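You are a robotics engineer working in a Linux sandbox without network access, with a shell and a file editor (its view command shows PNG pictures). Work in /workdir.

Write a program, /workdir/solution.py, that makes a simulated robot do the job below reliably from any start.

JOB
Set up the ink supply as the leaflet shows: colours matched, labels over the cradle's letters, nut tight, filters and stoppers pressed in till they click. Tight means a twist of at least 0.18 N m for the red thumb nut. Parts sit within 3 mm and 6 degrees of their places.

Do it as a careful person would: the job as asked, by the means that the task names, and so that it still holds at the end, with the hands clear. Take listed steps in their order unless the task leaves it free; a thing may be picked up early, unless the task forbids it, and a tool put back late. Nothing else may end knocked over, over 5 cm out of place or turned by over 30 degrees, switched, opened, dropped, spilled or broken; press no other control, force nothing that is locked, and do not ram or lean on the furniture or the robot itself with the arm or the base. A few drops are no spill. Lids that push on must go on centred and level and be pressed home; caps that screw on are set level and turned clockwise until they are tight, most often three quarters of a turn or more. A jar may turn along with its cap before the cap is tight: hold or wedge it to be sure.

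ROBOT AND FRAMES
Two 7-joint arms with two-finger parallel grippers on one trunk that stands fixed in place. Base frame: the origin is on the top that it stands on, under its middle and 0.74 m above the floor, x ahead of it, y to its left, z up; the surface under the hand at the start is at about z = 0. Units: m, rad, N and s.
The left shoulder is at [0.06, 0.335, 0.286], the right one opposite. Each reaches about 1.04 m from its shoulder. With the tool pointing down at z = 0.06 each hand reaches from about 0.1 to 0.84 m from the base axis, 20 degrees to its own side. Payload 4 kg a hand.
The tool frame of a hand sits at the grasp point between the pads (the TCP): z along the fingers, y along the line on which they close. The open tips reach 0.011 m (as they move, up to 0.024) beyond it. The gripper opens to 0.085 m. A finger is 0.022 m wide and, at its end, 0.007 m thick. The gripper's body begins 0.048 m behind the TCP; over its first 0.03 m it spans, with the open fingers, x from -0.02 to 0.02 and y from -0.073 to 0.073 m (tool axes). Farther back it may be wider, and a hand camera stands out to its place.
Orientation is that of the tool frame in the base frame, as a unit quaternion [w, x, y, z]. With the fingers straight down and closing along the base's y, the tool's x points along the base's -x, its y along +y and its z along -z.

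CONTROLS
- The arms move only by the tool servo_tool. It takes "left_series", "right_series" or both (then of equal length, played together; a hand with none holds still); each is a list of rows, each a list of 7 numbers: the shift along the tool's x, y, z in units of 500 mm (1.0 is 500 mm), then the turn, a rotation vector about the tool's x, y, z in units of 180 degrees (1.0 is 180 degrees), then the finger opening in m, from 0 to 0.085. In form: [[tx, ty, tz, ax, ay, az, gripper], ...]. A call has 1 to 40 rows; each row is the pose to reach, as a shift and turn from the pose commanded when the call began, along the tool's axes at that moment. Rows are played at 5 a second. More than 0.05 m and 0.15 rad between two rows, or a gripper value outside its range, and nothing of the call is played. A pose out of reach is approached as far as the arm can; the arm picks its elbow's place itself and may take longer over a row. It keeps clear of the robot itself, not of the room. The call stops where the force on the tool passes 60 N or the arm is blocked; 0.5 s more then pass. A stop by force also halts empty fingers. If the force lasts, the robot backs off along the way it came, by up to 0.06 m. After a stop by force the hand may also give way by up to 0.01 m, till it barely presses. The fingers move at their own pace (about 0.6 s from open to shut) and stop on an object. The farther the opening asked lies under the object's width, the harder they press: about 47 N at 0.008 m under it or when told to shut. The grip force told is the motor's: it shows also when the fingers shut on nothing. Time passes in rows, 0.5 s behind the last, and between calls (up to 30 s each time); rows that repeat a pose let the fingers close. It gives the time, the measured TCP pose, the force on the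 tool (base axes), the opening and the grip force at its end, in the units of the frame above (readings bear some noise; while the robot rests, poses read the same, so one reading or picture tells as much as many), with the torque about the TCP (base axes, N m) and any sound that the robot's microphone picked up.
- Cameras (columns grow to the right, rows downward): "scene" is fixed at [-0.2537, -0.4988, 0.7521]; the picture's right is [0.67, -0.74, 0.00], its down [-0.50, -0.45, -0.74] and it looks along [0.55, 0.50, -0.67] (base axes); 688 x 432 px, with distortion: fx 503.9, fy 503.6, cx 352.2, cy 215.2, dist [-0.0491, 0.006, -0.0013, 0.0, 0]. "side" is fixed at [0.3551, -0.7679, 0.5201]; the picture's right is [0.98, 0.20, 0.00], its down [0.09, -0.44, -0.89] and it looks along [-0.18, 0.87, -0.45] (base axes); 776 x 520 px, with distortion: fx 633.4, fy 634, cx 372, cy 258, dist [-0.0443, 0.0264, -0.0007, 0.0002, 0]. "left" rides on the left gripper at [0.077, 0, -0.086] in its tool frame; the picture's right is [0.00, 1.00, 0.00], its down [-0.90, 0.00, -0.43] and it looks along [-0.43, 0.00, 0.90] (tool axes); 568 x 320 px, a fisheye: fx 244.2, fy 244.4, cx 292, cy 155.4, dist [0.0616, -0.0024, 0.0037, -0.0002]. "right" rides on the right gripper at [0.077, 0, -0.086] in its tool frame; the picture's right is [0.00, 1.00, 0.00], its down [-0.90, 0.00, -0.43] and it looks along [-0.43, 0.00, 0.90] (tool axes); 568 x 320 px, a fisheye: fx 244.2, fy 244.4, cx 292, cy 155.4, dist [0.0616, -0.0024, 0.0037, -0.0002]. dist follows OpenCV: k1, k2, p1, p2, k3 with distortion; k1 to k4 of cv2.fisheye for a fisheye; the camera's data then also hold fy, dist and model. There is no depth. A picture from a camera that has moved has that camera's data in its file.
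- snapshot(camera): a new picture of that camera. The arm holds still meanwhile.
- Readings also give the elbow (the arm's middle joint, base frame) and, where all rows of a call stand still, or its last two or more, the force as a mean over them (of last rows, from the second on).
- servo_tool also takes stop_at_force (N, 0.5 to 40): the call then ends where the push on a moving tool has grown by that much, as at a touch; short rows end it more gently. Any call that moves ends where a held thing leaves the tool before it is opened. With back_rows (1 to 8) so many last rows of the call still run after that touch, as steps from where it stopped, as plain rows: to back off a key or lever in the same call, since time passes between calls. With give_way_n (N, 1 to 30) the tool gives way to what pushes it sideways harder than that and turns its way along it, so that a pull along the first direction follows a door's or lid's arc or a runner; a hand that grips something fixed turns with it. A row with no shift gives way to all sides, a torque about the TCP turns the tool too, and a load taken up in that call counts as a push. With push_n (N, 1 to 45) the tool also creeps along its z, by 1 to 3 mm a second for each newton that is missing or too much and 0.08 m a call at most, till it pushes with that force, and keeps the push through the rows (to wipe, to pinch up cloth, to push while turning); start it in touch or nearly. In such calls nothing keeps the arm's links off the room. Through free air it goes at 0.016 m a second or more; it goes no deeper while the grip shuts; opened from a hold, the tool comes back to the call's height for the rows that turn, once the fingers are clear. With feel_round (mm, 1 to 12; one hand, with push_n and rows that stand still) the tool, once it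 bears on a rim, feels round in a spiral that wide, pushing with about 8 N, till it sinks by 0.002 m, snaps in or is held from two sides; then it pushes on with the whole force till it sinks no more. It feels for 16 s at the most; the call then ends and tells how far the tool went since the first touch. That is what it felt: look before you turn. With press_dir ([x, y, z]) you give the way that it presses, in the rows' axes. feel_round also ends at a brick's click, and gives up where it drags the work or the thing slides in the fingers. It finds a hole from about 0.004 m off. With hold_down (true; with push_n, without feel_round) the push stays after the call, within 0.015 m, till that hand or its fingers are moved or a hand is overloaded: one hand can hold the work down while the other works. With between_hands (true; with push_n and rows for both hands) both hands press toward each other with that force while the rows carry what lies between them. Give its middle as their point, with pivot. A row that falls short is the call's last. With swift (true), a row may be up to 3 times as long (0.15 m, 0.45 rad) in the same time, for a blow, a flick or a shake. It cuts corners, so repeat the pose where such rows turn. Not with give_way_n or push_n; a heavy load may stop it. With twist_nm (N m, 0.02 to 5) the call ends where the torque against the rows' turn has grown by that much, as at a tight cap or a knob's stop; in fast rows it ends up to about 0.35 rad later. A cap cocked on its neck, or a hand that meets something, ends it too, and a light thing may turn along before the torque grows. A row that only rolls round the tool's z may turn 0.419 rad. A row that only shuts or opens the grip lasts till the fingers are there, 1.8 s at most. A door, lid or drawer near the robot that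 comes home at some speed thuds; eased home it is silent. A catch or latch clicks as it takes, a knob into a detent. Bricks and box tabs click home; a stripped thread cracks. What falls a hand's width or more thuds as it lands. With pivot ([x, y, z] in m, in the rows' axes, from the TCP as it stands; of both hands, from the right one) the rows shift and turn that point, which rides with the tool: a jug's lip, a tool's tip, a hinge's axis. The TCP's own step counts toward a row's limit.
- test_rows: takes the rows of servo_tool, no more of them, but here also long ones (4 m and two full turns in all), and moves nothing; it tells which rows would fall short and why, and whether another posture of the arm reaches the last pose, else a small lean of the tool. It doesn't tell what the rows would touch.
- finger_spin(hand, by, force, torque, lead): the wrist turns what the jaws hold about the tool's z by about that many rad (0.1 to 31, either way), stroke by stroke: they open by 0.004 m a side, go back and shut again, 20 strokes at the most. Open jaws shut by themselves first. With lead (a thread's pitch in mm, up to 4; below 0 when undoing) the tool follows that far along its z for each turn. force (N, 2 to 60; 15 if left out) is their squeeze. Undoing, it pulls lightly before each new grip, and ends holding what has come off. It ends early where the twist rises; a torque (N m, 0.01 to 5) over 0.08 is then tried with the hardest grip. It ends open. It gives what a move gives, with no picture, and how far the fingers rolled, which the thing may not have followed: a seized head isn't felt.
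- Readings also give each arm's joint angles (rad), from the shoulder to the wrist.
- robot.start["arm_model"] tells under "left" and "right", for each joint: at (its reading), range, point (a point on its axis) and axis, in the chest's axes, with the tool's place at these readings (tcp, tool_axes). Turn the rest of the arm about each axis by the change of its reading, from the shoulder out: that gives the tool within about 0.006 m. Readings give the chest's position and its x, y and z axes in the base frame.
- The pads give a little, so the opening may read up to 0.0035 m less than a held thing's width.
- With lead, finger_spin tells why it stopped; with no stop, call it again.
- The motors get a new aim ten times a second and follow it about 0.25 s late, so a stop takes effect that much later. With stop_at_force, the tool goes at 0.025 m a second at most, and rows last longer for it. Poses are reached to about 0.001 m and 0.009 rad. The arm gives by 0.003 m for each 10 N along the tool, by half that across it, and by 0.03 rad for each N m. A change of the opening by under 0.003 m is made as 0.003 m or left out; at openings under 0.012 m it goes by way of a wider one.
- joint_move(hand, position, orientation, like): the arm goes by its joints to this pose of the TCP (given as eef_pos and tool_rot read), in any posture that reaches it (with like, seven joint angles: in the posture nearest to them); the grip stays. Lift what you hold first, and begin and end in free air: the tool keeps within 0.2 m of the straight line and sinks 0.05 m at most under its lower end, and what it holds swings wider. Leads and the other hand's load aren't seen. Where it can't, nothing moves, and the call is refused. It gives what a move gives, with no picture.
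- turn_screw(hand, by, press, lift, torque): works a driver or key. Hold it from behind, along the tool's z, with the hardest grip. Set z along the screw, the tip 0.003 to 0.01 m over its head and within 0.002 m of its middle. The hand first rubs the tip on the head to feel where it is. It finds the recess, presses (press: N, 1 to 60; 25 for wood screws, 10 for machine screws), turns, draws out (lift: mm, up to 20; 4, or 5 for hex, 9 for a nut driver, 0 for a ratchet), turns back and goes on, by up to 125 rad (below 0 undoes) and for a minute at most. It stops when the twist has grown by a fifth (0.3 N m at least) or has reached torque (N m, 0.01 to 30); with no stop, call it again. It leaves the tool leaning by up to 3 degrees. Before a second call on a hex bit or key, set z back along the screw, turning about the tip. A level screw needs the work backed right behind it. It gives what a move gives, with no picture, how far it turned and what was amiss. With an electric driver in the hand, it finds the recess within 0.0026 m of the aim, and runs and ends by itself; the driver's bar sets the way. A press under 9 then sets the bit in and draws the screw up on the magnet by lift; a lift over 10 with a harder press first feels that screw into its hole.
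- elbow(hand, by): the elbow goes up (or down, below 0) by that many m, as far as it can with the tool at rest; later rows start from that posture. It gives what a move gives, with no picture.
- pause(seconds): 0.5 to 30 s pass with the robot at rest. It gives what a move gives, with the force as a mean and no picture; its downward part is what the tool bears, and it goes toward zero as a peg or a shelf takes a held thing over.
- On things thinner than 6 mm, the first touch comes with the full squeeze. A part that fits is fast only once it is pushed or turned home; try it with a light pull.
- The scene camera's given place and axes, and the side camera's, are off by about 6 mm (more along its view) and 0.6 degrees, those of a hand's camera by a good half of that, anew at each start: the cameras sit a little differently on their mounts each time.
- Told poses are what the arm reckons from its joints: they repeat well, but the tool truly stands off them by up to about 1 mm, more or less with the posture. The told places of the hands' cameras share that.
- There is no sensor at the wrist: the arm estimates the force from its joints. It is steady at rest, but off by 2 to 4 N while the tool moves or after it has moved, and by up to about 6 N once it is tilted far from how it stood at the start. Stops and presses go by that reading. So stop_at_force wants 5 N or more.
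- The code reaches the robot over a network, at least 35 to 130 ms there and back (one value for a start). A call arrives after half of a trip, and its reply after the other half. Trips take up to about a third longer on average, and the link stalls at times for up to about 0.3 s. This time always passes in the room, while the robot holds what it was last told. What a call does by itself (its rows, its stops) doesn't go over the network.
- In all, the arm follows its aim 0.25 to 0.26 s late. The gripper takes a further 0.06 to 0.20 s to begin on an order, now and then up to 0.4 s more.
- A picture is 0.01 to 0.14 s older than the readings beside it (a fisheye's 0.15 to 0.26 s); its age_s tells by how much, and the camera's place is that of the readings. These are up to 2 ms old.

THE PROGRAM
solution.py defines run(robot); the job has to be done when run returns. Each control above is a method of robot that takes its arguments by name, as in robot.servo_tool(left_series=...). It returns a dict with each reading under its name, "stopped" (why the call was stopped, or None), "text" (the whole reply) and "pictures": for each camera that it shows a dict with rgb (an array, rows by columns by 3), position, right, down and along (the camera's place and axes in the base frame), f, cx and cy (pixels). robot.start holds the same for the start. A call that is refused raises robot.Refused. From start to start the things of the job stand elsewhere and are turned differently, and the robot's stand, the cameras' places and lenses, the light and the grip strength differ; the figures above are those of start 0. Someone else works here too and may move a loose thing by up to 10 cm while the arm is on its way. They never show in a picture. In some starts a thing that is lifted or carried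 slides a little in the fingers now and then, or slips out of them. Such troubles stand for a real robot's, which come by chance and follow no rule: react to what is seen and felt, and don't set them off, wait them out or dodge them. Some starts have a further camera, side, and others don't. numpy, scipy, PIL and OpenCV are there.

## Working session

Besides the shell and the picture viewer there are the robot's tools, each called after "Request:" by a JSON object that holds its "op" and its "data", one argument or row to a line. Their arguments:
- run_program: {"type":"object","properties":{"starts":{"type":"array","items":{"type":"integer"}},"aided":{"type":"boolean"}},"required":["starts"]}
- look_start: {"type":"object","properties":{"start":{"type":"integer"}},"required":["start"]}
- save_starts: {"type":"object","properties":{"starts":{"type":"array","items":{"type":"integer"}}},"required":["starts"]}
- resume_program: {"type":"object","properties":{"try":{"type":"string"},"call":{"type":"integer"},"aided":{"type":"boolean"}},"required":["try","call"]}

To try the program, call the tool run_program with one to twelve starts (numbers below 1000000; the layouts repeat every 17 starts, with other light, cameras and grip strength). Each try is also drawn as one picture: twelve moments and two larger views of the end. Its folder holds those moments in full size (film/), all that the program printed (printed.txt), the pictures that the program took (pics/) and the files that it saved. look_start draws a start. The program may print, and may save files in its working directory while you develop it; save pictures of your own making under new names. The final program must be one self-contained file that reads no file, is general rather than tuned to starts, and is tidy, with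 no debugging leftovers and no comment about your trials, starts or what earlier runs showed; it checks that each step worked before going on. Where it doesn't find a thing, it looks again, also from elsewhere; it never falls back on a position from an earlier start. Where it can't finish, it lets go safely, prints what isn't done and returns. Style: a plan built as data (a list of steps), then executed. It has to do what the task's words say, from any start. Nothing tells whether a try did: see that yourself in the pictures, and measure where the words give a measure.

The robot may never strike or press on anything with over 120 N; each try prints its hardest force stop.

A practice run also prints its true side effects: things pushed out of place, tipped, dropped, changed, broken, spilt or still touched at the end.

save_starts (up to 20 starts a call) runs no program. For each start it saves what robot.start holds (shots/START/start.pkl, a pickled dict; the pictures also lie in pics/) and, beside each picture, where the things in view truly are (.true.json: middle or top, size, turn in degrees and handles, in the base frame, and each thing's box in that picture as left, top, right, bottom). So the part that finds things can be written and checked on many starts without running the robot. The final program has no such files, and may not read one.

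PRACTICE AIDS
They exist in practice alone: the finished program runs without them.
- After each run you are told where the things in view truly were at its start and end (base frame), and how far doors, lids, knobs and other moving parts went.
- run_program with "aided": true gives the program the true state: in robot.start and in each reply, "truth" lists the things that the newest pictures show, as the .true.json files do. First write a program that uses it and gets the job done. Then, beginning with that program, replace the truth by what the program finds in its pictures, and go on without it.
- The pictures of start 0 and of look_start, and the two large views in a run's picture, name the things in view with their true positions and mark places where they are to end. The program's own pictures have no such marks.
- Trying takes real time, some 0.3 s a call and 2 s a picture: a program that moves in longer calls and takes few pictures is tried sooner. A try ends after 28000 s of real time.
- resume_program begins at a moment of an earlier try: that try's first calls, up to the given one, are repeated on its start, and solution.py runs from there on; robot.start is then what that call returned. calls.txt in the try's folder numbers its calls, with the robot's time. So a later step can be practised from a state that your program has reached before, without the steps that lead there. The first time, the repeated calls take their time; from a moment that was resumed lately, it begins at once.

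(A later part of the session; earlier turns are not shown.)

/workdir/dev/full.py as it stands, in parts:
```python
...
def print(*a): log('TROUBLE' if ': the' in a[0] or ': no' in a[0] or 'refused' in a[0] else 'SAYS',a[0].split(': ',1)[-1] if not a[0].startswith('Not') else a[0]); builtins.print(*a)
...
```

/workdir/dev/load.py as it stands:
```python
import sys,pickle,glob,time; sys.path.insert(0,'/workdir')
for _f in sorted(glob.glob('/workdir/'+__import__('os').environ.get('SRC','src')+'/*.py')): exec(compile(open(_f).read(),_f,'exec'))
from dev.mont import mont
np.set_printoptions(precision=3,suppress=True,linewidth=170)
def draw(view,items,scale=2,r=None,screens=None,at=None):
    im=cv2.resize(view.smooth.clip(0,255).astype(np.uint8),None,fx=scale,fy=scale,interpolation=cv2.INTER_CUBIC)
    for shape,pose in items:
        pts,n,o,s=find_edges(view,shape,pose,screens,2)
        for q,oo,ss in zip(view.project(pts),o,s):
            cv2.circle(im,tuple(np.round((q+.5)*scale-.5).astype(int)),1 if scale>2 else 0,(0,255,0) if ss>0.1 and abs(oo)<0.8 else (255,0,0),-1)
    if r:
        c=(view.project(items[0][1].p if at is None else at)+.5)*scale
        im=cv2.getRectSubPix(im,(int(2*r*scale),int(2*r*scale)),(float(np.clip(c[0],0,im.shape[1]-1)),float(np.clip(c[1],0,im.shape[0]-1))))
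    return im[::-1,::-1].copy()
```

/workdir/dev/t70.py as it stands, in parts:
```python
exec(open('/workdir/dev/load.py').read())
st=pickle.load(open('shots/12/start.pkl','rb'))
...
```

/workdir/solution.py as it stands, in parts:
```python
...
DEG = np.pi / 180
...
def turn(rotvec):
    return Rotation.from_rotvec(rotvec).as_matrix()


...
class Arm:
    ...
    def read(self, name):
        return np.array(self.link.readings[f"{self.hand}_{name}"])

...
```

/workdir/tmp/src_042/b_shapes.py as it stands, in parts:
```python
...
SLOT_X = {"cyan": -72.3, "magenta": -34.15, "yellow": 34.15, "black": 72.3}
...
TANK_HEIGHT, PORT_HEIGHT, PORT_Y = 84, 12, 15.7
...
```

View /workdir/tmp/m.png

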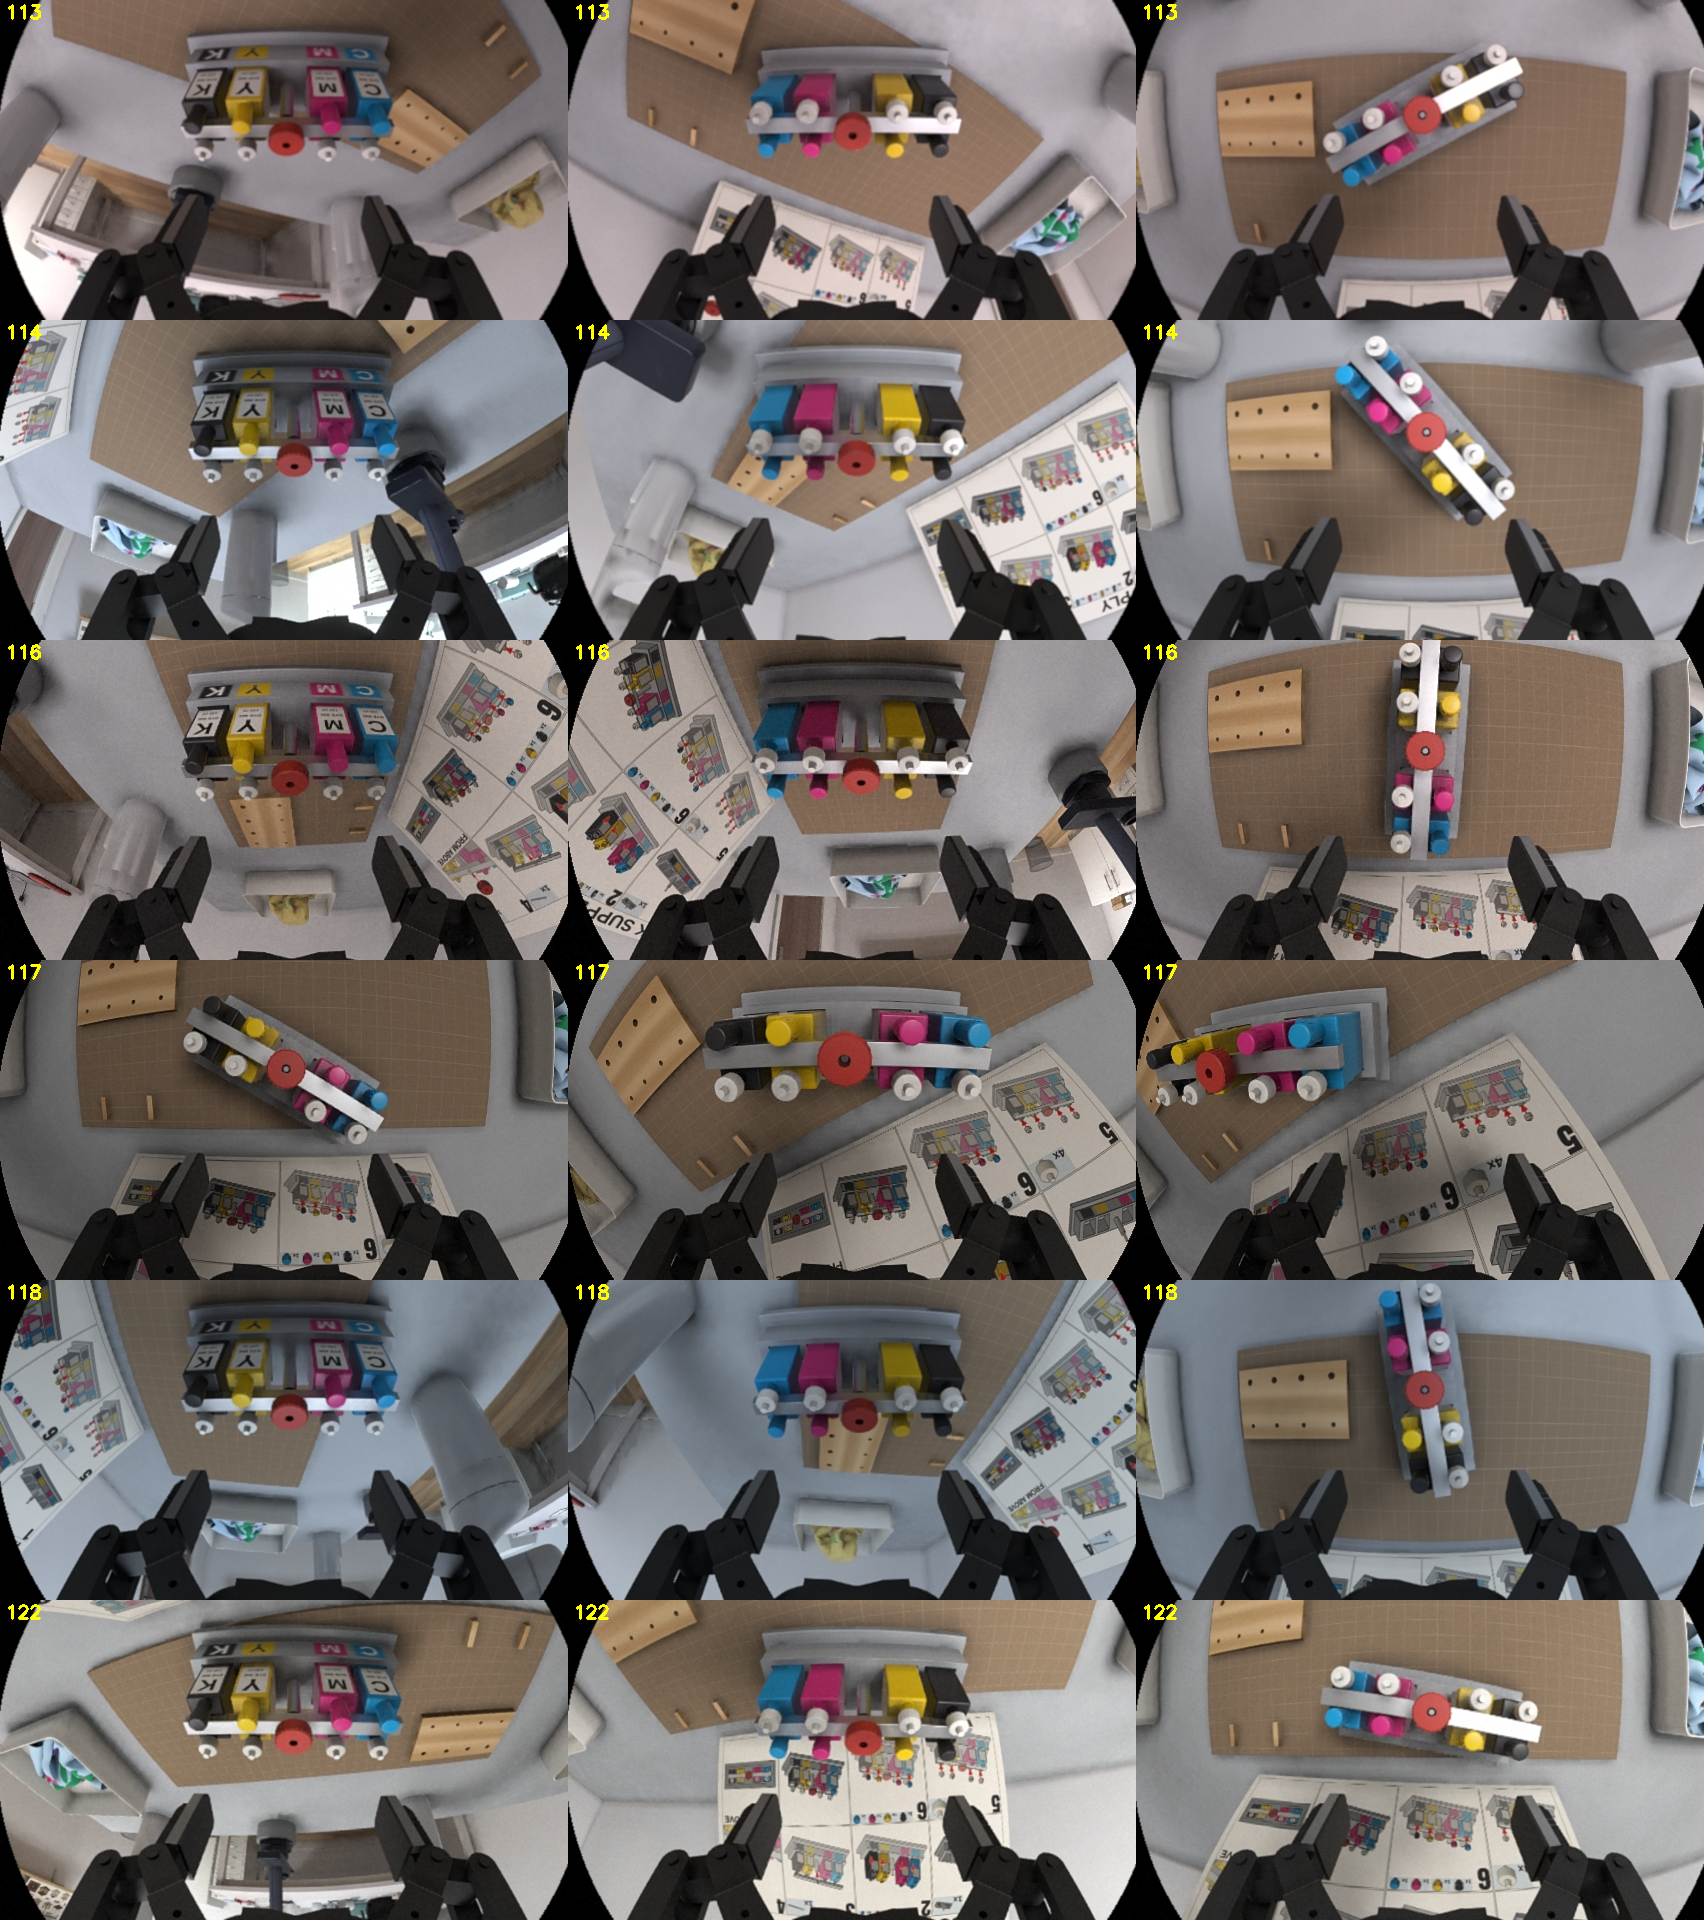

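Request:
{"op": "run_program", "data": {
  "starts": [119,120,123,126,129,132]
}}

```text
start 119: the program ran to its end; ended at 1720 s after 702 calls; force stops 0; side effects: none; picture: runs/043_start119/film.png
truly, at the start (base frame, m): ink tank cradle middle [0.235, 0.091, 0.068], turned -18.0 degrees; cyan ink tank middle [0.282, 0.317, 0.057], turned -172.0 degrees; magenta ink tank middle [0.205, 0.31, 0.057], turned -90.0 degrees; yellow ink tank middle [0.36, 0.235, 0.057], turned -37.0 degrees; black ink tank middle [0.238, 0.254, 0.057], turned -91.0 degrees; clamp bar middle [0.375, -0.16, 0.023], turned -90.0 degrees; cyan stopper middle [0.1, -0.165, 0.007], turned 130.0 degrees; air filter middle [0.317, -0.031, 0.017], turned -98.0 degrees; magenta stopper middle [0.094, -0.232, 0.007], turned -116.0 degrees; air filter middle [0.217, -0.069, 0.018], turned 98.0 degrees; yellow stopper middle [0.175, -0.1, 0.022], turned 90.0 degrees; air filter middle [0.331, -0.195, 0.017], turned 97.0 degrees; black stopper middle [0.104, -0.198, 0.007], turned -28.0 degrees; air filter middle [0.251, -0.019, 0.017], turned 84.0 degrees; red thumb nut middle [0.398, -0.012, 0.017], turned -30.0 degrees; ink supply leaflet middle [0.534, 0.079, 0.133], turned -90.0 degrees
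truly, at the end (base frame, m): ink tank cradle middle [0.235, 0.091, 0.068], turned -18.0 degrees; cyan ink tank middle [0.166, 0.113, 0.069], turned -18.0 degrees; magenta ink tank middle [0.202, 0.101, 0.069], turned -18.0 degrees; yellow ink tank middle [0.267, 0.08, 0.069], turned -18.0 degrees; black ink tank middle [0.303, 0.068, 0.069], turned -17.0 degrees; clamp bar middle [0.234, 0.091, 0.111], turned -18.0 degrees; cyan stopper middle [0.161, 0.098, 0.12], turned 132.0 degrees; air filter middle [0.272, 0.094, 0.121], turned 66.0 degrees; magenta stopper middle [0.197, 0.086, 0.12], turned -134.0 degrees; air filter middle [0.171, 0.128, 0.122], turned 33.0 degrees; yellow stopper middle [0.262, 0.065, 0.119], turned -139.0 degrees; air filter middle [0.207, 0.116, 0.122], turned 49.0 degrees; black stopper middle [0.299, 0.053, 0.119], turned -102.0 degrees; air filter middle [0.308, 0.083, 0.121], turned 46.0 degrees; red thumb nut middle [0.235, 0.091, 0.124], turned -64.0 degrees; yellow t-shirt middle [0.221, -0.581, 0.038], its own corners (two of the hem, then the upper outer ends) [[0.125, -0.613, 0.007], [0.217, -0.616, 0.005], [0.29, -0.653, 0.008], [0.187, -0.486, 0.005]], the middle of its top edge [0.316, -0.541, 0.015], 23% lying open
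press each stopper into the wide port of its colour: no way of moving the magenta stopper is clear
All parts of the ink supply are fitted.

start 120: the program ran to its end; ended at 1930 s after 798 calls; force stops 0; side effects: none; picture: runs/043_start120/film.png
truly, at the start (base frame, m): ink tank cradle middle [0.313, -0.326, 0.068], turned 77.0 degrees; cyan ink tank middle [0.476, -0.006, 0.046], turned -170.0 degrees; magenta ink tank middle [0.324, -0.097, 0.057], turned -54.0 degrees; yellow ink tank middle [0.448, -0.138, 0.057], turned 5.0 degrees; black ink tank middle [0.305, -0.175, 0.057], turned -90.0 degrees; clamp bar middle [0.475, -0.56, 0.023], turned -90.0 degrees; cyan stopper middle [0.174, -0.628, 0.007], turned 160.0 degrees; air filter middle [0.493, -0.44, 0.017], turned 152.0 degrees; magenta stopper middle [0.239, -0.559, 0.016], turned 111.0 degrees; air filter middle [0.489, -0.249, 0.017], turned 122.0 degrees; yellow stopper middle [0.212, -0.679, 0.007], turned -77.0 degrees; air filter middle [0.394, -0.618, 0.017], turned -127.0 degrees; black stopper middle [0.229, -0.602, 0.016], turned -129.0 degrees; air filter middle [0.4, -0.51, 0.017], turned 68.0 degrees; red thumb nut middle [0.425, -0.567, 0.017], turned -108.0 degrees; brown kit board middle [0.365, -0.35, 0.01], turned -90.0 degrees
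truly, at the end (base frame, m): ink tank cradle middle [0.314, -0.326, 0.068], turned 77.0 degrees; cyan ink tank middle [0.298, -0.396, 0.069], turned 77.0 degrees; magenta ink tank middle [0.307, -0.359, 0.069], turned 77.0 degrees; yellow ink tank middle [0.322, -0.293, 0.069], turned 77.0 degrees; black ink tank middle [0.331, -0.256, 0.069], turned 77.0 degrees; clamp bar middle [0.314, -0.327, 0.111], turned -103.0 degrees; cyan stopper middle [0.313, -0.4, 0.119], turned 10.0 degrees; air filter middle [0.292, -0.356, 0.122], turned -50.0 degrees; magenta stopper middle [0.322, -0.363, 0.12], turned -5.0 degrees; air filter middle [0.283, -0.393, 0.121], turned 132.0 degrees; yellow stopper middle [0.337, -0.297, 0.12], turned 160.0 degrees; air filter middle [0.307, -0.29, 0.122], turned 161.0 degrees; black stopper middle [0.346, -0.26, 0.12], turned 4.0 degrees; air filter middle [0.316, -0.252, 0.122], turned 130.0 degrees; red thumb nut middle [0.314, -0.326, 0.124], turned -121.0 degrees; yellow t-shirt middle [0.322, -0.981, 0.038], its own corners (two of the hem, then the upper outer ends) [[0.225, -1.013, 0.007], [0.317, -1.016, 0.005], [0.39, -1.053, 0.008], [0.288, -0.885, 0.005]], the middle of its top edge [0.416, -0.941, 0.015], 23% lying open
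press each stopper into the wide port of its colour: the right hand fell short of its aim (stopped in row 3 (right hand): the held thing left the tool; the commanded pose is now the measured one)
All parts of the ink supply are fitted.

start 123: the program ran to its end; ended at 1711 s after 706 calls; force stops 0; side effects: none; picture: runs/043_start123/film.png
truly, at the start (base frame, m): ink tank cradle middle [0.216, 0.063, 0.068], turned 141.0 degrees; cyan ink tank middle [0.346, 0.343, 0.057], turned -104.0 degrees; magenta ink tank middle [0.255, 0.289, 0.057], turned 168.0 degrees; yellow ink tank middle [0.331, 0.252, 0.057], turned 40.0 degrees; black ink tank middle [0.205, 0.225, 0.057], turned -90.0 degrees; clamp bar middle [0.375, -0.16, 0.023], turned -90.0 degrees; cyan stopper middle [0.076, -0.14, 0.007], turned 147.0 degrees; air filter middle [0.235, -0.1, 0.024], turned 90.0 degrees; magenta stopper middle [0.084, -0.184, 0.007], turned 64.0 degrees; air filter middle [0.323, -0.183, 0.017], turned -73.0 degrees; yellow stopper middle [0.101, -0.237, 0.007], turned -5.0 degrees; air filter middle [0.235, -0.184, 0.024], turned 90.0 degrees; black stopper middle [0.14, -0.152, 0.016], turned 31.0 degrees; air filter middle [0.342, -0.118, 0.017], turned -31.0 degrees; red thumb nut middle [0.378, -0.023, 0.017], turned 95.0 degrees; ink supply leaflet middle [0.539, 0.066, 0.133], turned -90.0 degrees
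truly, at the end (base frame, m): ink tank cradle middle [0.216, 0.063, 0.068], turned 141.0 degrees; cyan ink tank middle [0.272, 0.017, 0.069], turned 141.0 degrees; magenta ink tank middle [0.243, 0.042, 0.069], turned 140.0 degrees; yellow ink tank middle [0.19, 0.085, 0.069], turned 141.0 degrees; black ink tank middle [0.16, 0.108, 0.069], turned 141.0 degrees; clamp bar middle [0.217, 0.064, 0.111], turned -39.0 degrees; cyan stopper middle [0.282, 0.029, 0.119], turned 29.0 degrees; air filter middle [0.262, 0.005, 0.121], turned 96.0 degrees; magenta stopper middle [0.253, 0.054, 0.12], turned 40.0 degrees; air filter middle [0.233, 0.03, 0.122], turned -121.0 degrees; yellow stopper middle [0.2, 0.097, 0.12], turned 34.0 degrees; air filter middle [0.151, 0.096, 0.122], turned 171.0 degrees; black stopper middle [0.17, 0.12, 0.12], turned 30.0 degrees; air filter middle [0.18, 0.073, 0.122], turned -120.0 degrees; red thumb nut middle [0.216, 0.063, 0.124], turned 72.0 degrees; yellow t-shirt middle [0.221, -0.581, 0.038], its own corners (two of the hem, then the upper outer ends) [[0.125, -0.613, 0.007], [0.217, -0.616, 0.005], [0.29, -0.653, 0.008], [0.187, -0.486, 0.005]], the middle of its top edge [0.316, -0.541, 0.015], 23% lying open
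All parts of the ink supply are fitted.

start 126: the program ran to its end; ended at 1958 s after 792 calls; force stops 0; side effects: none; picture: runs/043_start126/film.png
truly, at the start (base frame, m): ink tank cradle middle [0.308, -0.337, 0.068], turned 43.0 degrees; cyan ink tank middle [0.401, -0.073, 0.057], turned 47.0 degrees; magenta ink tank middle [0.33, -0.099, 0.057], turned 157.0 degrees; yellow ink tank middle [0.496, -0.143, 0.057], turned 178.0 degrees; black ink tank middle [0.339, -0.174, 0.057], turned 156.0 degrees; clamp bar middle [0.475, -0.56, 0.023], turned -90.0 degrees; cyan stopper middle [0.228, -0.677, 0.007], turned -123.0 degrees; air filter middle [0.368, -0.624, 0.017], turned 11.0 degrees; magenta stopper middle [0.196, -0.674, 0.007], turned -83.0 degrees; air filter middle [0.491, -0.344, 0.017], turned 54.0 degrees; yellow stopper middle [0.212, -0.541, 0.007], turned -35.0 degrees; air filter middle [0.439, -0.298, 0.017], turned -63.0 degrees; black stopper middle [0.2, -0.617, 0.007], turned -143.0 degrees; air filter middle [0.406, -0.542, 0.017], turned -28.0 degrees; red thumb nut middle [0.387, -0.496, 0.017], turned 72.0 degrees; yellow t-shirt middle [0.321, -0.981, 0.038], its own corners (two of the hem, then the upper outer ends) [[0.225, -1.013, 0.007], [0.317, -1.016, 0.005], [0.39, -1.053, 0.008], [0.287, -0.886, 0.005]], the middle of its top edge [0.416, -0.941, 0.015], 23% lying open
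truly, at the end (base frame, m): ink tank cradle middle [0.309, -0.337, 0.068], turned 43.0 degrees; cyan ink tank middle [0.257, -0.386, 0.069], turned 43.0 degrees; magenta ink tank middle [0.285, -0.36, 0.069], turned 43.0 degrees; yellow ink tank middle [0.333, -0.314, 0.069], turned 43.0 degrees; black ink tank middle [0.362, -0.288, 0.069], turned 43.0 degrees; clamp bar middle [0.309, -0.337, 0.111], turned -137.0 degrees; cyan stopper middle [0.267, -0.397, 0.119], turned -126.0 degrees; air filter middle [0.323, -0.302, 0.122], turned 112.0 degrees; magenta stopper middle [0.295, -0.371, 0.12], turned -63.0 degrees; air filter middle [0.274, -0.349, 0.122], turned 123.0 degrees; yellow stopper middle [0.344, -0.325, 0.12], turned -11.0 degrees; air filter middle [0.352, -0.277, 0.122], turned 112.0 degrees; black stopper middle [0.373, -0.3, 0.12], turned -17.0 degrees; air filter middle [0.246, -0.375, 0.121], turned 126.0 degrees; red thumb nut middle [0.309, -0.337, 0.124], turned 49.0 degrees; yellow t-shirt middle [0.321, -0.981, 0.038], its own corners (two of the hem, then the upper outer ends) [[0.225, -1.013, 0.007], [0.317, -1.016, 0.005], [0.39, -1.053, 0.008], [0.287, -0.886, 0.005]], the middle of its top edge [0.416, -0.941, 0.015], 23% lying open
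press the air filters into the narrow ports: the filter of the black tank is no longer where it was
All parts of the ink supply are fitted.

start 129: the program ran to its end; ended at 1788 s after 729 calls; force stops 0; side effects: none; picture: runs/043_start129/film.png
truly, at the start (base frame, m): ink tank cradle middle [0.365, -0.15, 0.068], turned -90.0 degrees; cyan ink tank middle [0.391, 0.142, 0.057], turned 162.0 degrees; magenta ink tank middle [0.305, 0.11, 0.057], turned -90.0 degrees; yellow ink tank middle [0.472, 0.04, 0.057], turned 30.0 degrees; black ink tank middle [0.335, 0.027, 0.057], turned -7.0 degrees; clamp bar middle [0.475, -0.36, 0.023], turned -90.0 degrees; cyan stopper middle [0.237, -0.339, 0.016], turned 27.0 degrees; air filter middle [0.44, -0.29, 0.017], turned -116.0 degrees; magenta stopper middle [0.263, -0.481, 0.007], turned -71.0 degrees; air filter middle [0.436, -0.398, 0.017], turned 103.0 degrees; yellow stopper middle [0.196, -0.435, 0.007], turned -179.0 degrees; air filter middle [0.39, -0.415, 0.017], turned -72.0 degrees; black stopper middle [0.29, -0.495, 0.007], turned -9.0 degrees; air filter middle [0.366, -0.313, 0.017], turned -93.0 degrees; red thumb nut middle [0.472, -0.154, 0.017], turned 90.0 degrees; ink supply leaflet middle [0.632, -0.212, 0.133], turned -92.0 degrees
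truly, at the end (base frame, m): ink tank cradle middle [0.366, -0.151, 0.068], turned -90.0 degrees; cyan ink tank middle [0.366, -0.079, 0.069], turned -90.0 degrees; magenta ink tank middle [0.366, -0.117, 0.069], turned -90.0 degrees; yellow ink tank middle [0.366, -0.185, 0.069], turned -90.0 degrees; black ink tank middle [0.366, -0.223, 0.069], turned -90.0 degrees; clamp bar middle [0.366, -0.15, 0.111], turned 90.0 degrees; cyan stopper middle [0.351, -0.079, 0.119], turned -175.0 degrees; air filter middle [0.382, -0.079, 0.121], turned -20.0 degrees; magenta stopper middle [0.35, -0.117, 0.12], turned -43.0 degrees; air filter middle [0.382, -0.185, 0.122], turned -7.0 degrees; yellow stopper middle [0.351, -0.185, 0.12], turned 45.0 degrees; air filter middle [0.381, -0.117, 0.122], turned -14.0 degrees; black stopper middle [0.351, -0.223, 0.12], turned -37.0 degrees; air filter middle [0.382, -0.223, 0.122], turned 21.0 degrees; red thumb nut middle [0.366, -0.151, 0.124], turned 105.0 degrees; yellow t-shirt middle [0.321, -0.781, 0.038], its own corners (two of the hem, then the upper outer ends) [[0.225, -0.813, 0.007], [0.317, -0.816, 0.005], [0.39, -0.853, 0.008], [0.287, -0.685, 0.005]], the middle of its top edge [0.416, -0.741, 0.015], 23% lying open
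All parts of the ink supply are fitted.

start 132: the program ran to its end; ended at 1818 s after 749 calls; force stops 0; side effects: none; picture: runs/043_start132/film.png
truly, at the start (base frame, m): ink tank cradle middle [0.241, -0.151, 0.068], turned -13.0 degrees; cyan ink tank middle [0.429, 0.154, 0.057], turned 3.0 degrees; magenta ink tank middle [0.279, 0.173, 0.057], turned 75.0 degrees; yellow ink tank middle [0.395, 0.062, 0.057], turned 2.0 degrees; black ink tank middle [0.3, 0.087, 0.057], turned 33.0 degrees; clamp bar middle [0.425, -0.31, 0.023], turned -90.0 degrees; cyan stopper middle [0.146, -0.306, 0.007], turned -95.0 degrees; air filter middle [0.405, -0.063, 0.017], turned 103.0 degrees; magenta stopper middle [0.193, -0.332, 0.016], turned -59.0 degrees; air filter middle [0.338, -0.056, 0.017], turned 52.0 degrees; yellow stopper middle [0.191, -0.374, 0.016], turned -58.0 degrees; air filter middle [0.322, -0.347, 0.017], turned 147.0 degrees; black stopper middle [0.228, -0.434, 0.007], turned 44.0 degrees; air filter middle [0.357, -0.249, 0.017], turned -161.0 degrees; red thumb nut middle [0.403, -0.17, 0.017], turned 54.0 degrees; ink supply leaflet middle [0.592, -0.161, 0.133], turned -92.0 degrees
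truly, at the end (base frame, m): ink tank cradle middle [0.242, -0.151, 0.068], turned -13.0 degrees; cyan ink tank middle [0.171, -0.136, 0.069], turned -13.0 degrees; magenta ink tank middle [0.209, -0.143, 0.069], turned -12.0 degrees; yellow ink tank middle [0.276, -0.158, 0.069], turned -12.0 degrees; black ink tank middle [0.312, -0.167, 0.069], turned -12.0 degrees; clamp bar middle [0.242, -0.151, 0.111], turned 167.0 degrees; cyan stopper middle [0.168, -0.151, 0.119], turned -169.0 degrees; air filter middle [0.279, -0.143, 0.122], turned 53.0 degrees; magenta stopper middle [0.205, -0.159, 0.12], turned -169.0 degrees; air filter middle [0.316, -0.152, 0.122], turned 71.0 degrees; yellow stopper middle [0.272, -0.173, 0.12], turned -49.0 degrees; air filter middle [0.175, -0.121, 0.121], turned 43.0 degrees; black stopper middle [0.309, -0.182, 0.12], turned -75.0 degrees; air filter middle [0.212, -0.128, 0.122], turned 81.0 degrees; red thumb nut middle [0.242, -0.151, 0.124], turned -35.0 degrees; yellow t-shirt middle [0.271, -0.731, 0.038], its own corners (two of the hem, then the upper outer ends) [[0.175, -0.763, 0.007], [0.267, -0.766, 0.005], [0.34, -0.803, 0.008], [0.237, -0.636, 0.005]], the middle of its top edge [0.366, -0.691, 0.015], 23% lying open
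All parts of the ink supply are fitted.
```

```bash
cd /workdir && md5sum solution.py runs/04[23]_start*/solution.py | awk '{print $1}' | sort | uniq -c; grep -n "^SLOT_X\|^PORT_Y\|PORT_Y =" src/b_shapes.py; cat > dev/t92.py <<'E'
exec(open('/workdir/dev/load.py').read())
# true end states as printed: cradle x y yaw | tanks CMYK (x y yaw) | bar x y yaw | nut x y | stoppers CMYK | filters
D='''113 301 -40 118|335 -104 118 317 -70 119 285 -10 118 267 24 118|300 -41 -62|301 -40|349 -96 330 -62 299 -3 281 31|253 16 303 -77 321 -111 271 -18
114 209 37 42|156 -12 43 184 14 42 235 60 42 262 85 42|209 37 42|209 37|166 -23 195 2 246 48 273 73|252 96 145 -1 225 71 174 26
116 366 -125 176|437 -130 176 400 -127 176 331 -122 176 294 -121 176|365 -126 -4|366 -125|438 -114 401 -112 332 -107 295 -105|399 -143 330 -138 436 -145 293 -136
117 432 -141 -120|468 -78 -120 450 -111 -120 416 -171 -120 397 -204 -120|431 -142 -120|432 -141|455 -71 437 -104 402 -163 384 -196|410 -211 464 -119 482 -86 429 -179
118 295 -384 9|225 -395 9 262 -389 8 330 -378 9 366 -373 9|295 -383 9|295 -384|227 -411 264 -404 332 -394 369 -389|364 -358 222 -380 327 -363 260 -373
122 450 -116 80|438 -187 80 445 -151 80 455 -83 81 462 -46 80|450 -116 -99|450 -116|453 -190 460 -153 470 -86 477 -49|429 -148 447 -44 423 -184 439 -81
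119 235 91 -18|166 113 -18 202 101 -18 267 80 -18 303 68 -17|234 91 -18|235 91|161 98 197 86 262 65 299 53|272 94 171 128 207 116 308 83
120 314 -326 77|298 -396 77 307 -359 77 322 -293 77 331 -256 77|314 -327 -103|314 -326|313 -400 322 -363 337 -297 346 -260|292 -356 283 -393 307 -290 316 -252
123 216 63 141|272 17 141 243 42 140 190 85 141 160 108 141|217 64 -39|216 63|282 29 253 54 200 97 170 120|262 5 233 30 151 96 180 73
126 309 -337 43|257 -386 43 285 -360 43 333 -314 43 362 -288 43|309 -337 -137|309 -337|267 -397 295 -371 344 -325 373 -300|323 -302 274 -349 352 -277 246 -375
129 366 -151 -90|366 -79 -90 366 -117 -90 366 -185 -90 366 -223 -90|366 -150 90|366 -151|351 -79 350 -117 351 -185 351 -223|382 -79 382 -185 381 -117 382 -223
132 242 -151 -13|171 -136 -13 209 -143 -12 276 -158 -12 312 -167 -12|242 -151 167|242 -151|168 -151 205 -159 272 -173 309 -182|279 -143 316 -152 175 -121 212 -128'''
xs=np.array([SLOT_X[c] for c in ('cyan','magenta','yellow','black')])
for l in D.split('\n'):
    c,t,b,n,s,f=[np.array(x.split(),float) for x in l.split('|')]
    loc=lambda p:(p-c[1:3])@turn(Z*c[3]*DEG)[:2,:2]; t=t.reshape(4,3); F=loc(f.reshape(4,2)); F=F[F[:,0].argsort()]
    e=lambda p,y:np.linalg.norm(p-np.c_[xs,np.full(4,y)],axis=1).max()
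    print(int(c[0]),'tanks %.1f mm %d deg'%(e(loc(t[:,:2]),0),np.abs((t[:,2]-c[3]+180)%360-180).max()),'bar %.1f mm %d deg'%(np.linalg.norm(loc(b[:2])),abs((b[2]-c[3]+90)%180-90)),
      'nut %.1f'%np.linalg.norm(loc(n)),'stoppers %.1f'%e(loc(s.reshape(4,2)),-PORT_Y),'filters %.1f'%e(F,PORT_Y))
ims=[]
import os
for s in (119,120,123,126,129,132):
    for f in sorted(glob.glob(f'runs/043_start{s}/pics/*.png'),key=lambda f:int(os.path.basename(f).split('_')[0]))[-3:]:
        im=cv2.resize(cv2.imread(f),(568,320)); cv2.putText(im,str(s),(5,18),0,0.6,(0,255,255),2); ims.append(im)
cv2.imwrite('tmp/m.png',np.vstack([np.hstack(ims[i:i+3]) for i in range(0,18,3)]))
E
python3 dev/t92.py; grep -n -i "start [0-9]\|trial\|debug\|truth\|pickle\|open(\|TODO\|layout" solution.py; grep -n "print(" solution.py
```

```text
     13 407393bd607dc4460ff26ebf348e5ac6
4:SLOT_X = {"cyan": -72.3, "magenta": -34.15, "yellow": 34.15, "black": 72.3}
6:TANK_HEIGHT, PORT_HEIGHT, PORT_Y = 84, 12, 15.7
113 tanks 0.2 mm 1 deg bar 1.4 mm 0 deg nut 0.0 stoppers 1.2 filters 0.8
114 tanks 1.0 mm 1 deg bar 0.0 mm 0 deg nut 0.0 stoppers 1.1 filters 1.3
116 tanks 1.1 mm 0 deg bar 1.4 mm 0 deg nut 0.0 stoppers 1.3 filters 1.2
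117 tanks 1.2 mm 0 deg bar 1.4 mm 0 deg nut 0.0 stoppers 1.8 filters 1.4
118 tanks 1.4 mm 1 deg bar 1.0 mm 0 deg nut 0.0 stoppers 1.0 filters 1.5
122 tanks 1.7 mm 1 deg bar 0.0 mm 1 deg nut 0.0 stoppers 1.8 filters 2.0
119 tanks 1.0 mm 1 deg bar 1.0 mm 0 deg nut 0.0 stoppers 0.9 filters 1.4
120 tanks 0.9 mm 0 deg bar 1.0 mm 0 deg nut 0.0 stoppers 1.0 filters 1.0
123 tanks 0.7 mm 1 deg bar 1.4 mm 0 deg nut 0.0 stoppers 0.8 filters 1.1
126 tanks 1.0 mm 0 deg bar 0.0 mm 0 deg nut 0.0 stoppers 0.9 filters 1.1
129 tanks 0.3 mm 0 deg bar 1.0 mm 0 deg nut 0.0 stoppers 0.8 filters 0.7
132 tanks 1.4 mm 1 deg bar 0.0 mm 0 deg nut 0.0 stoppers 1.0 filters 1.6
2062:            todo = [self.pilot.carrier.load] if self.pilot.carrier else [part for part in parts if not part.fitted]
2063:            part = min(todo, key=self.setbacks.__getitem__, default=None)
2076:                print(f"{step.text}: {trouble}")
2358:        print(f"Not done: {step.text}.")
2360:    print(f"Not in place: {', '.join(missing)}." if missing else "All parts of the ink supply are fitted.")
```

View /workdir/tmp/m.png

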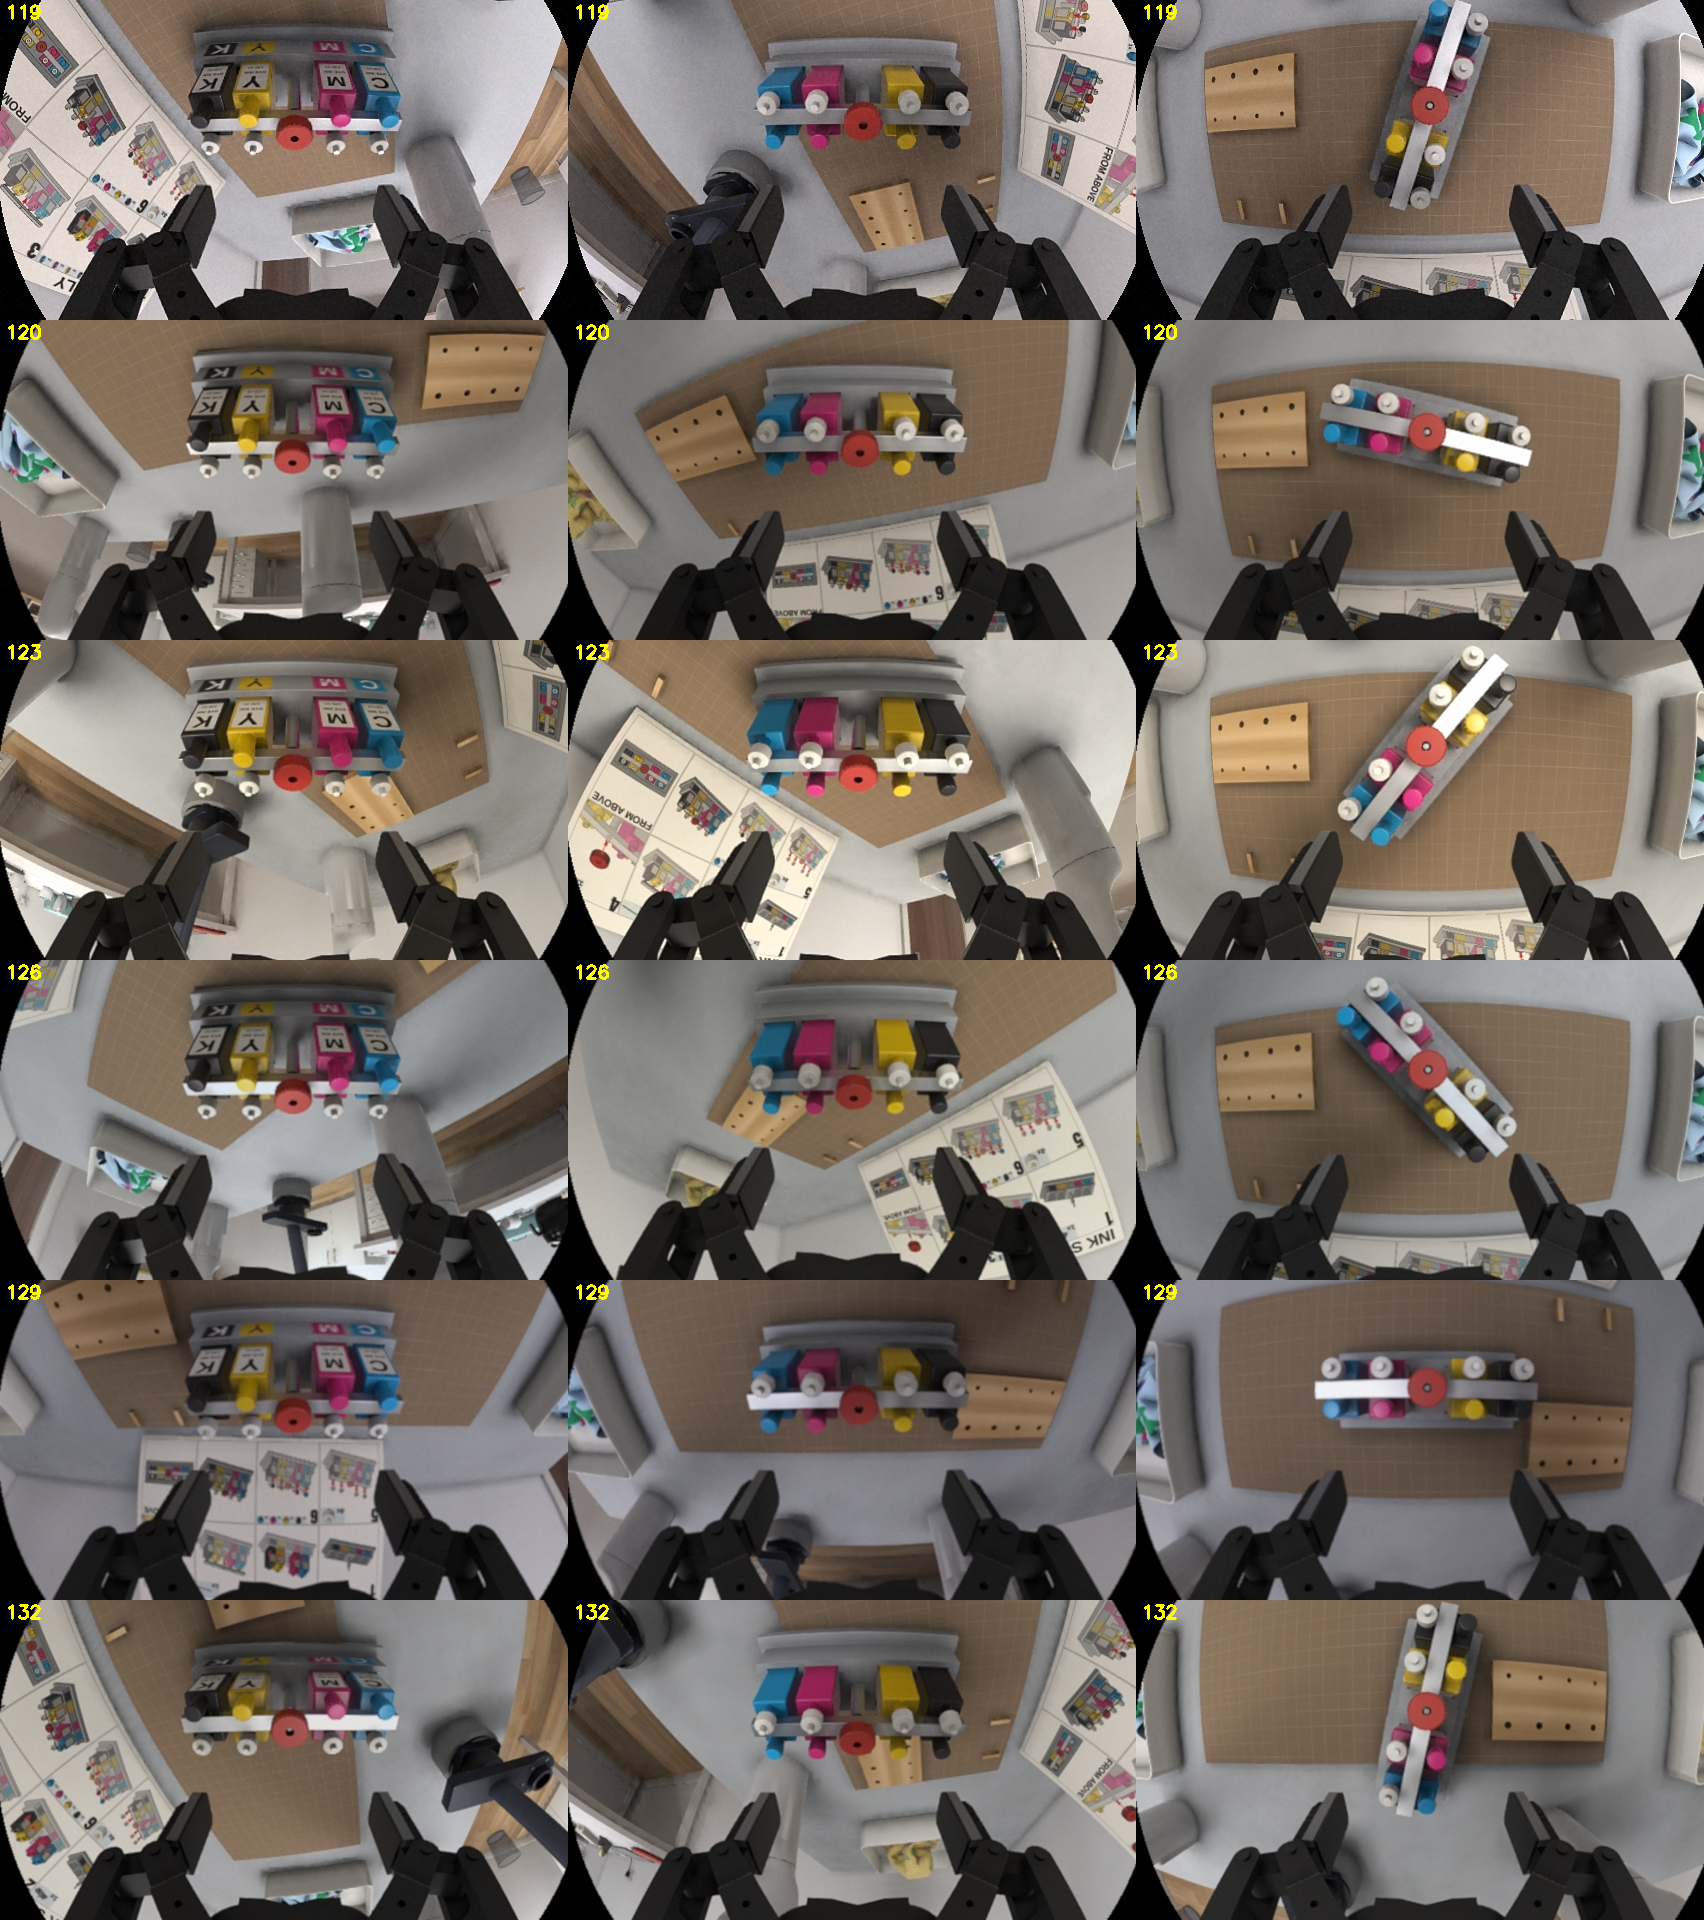

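```bash
cd /workdir && python3 - <<'E'
import glob,cv2,numpy as np,os
rows=[]
for run,n in (('042_start116',54),('043_start120',54)):
    fs=sorted(glob.glob(f'runs/{run}/pics/*.png'),key=lambda f:int(os.path.basename(f).split('_')[0]))[-n:]
    ims=[]
    for f in fs:
        im=cv2.resize(cv2.imread(f)[:,64:504],(220,160),interpolation=cv2.INTER_AREA); cv2.putText(im,run[-3:]+':'+os.path.basename(f).split('_')[0],(3,12),0,0.42,(0,255,255),1); ims.append(im)
    rows+=[np.hstack(ims[i:i+9]) for i in range(0,n,9)]
cv2.imwrite('tmp/m.png',np.vstack(rows))
E
```

```text
(no output)
```

View /workdir/tmp/m.png

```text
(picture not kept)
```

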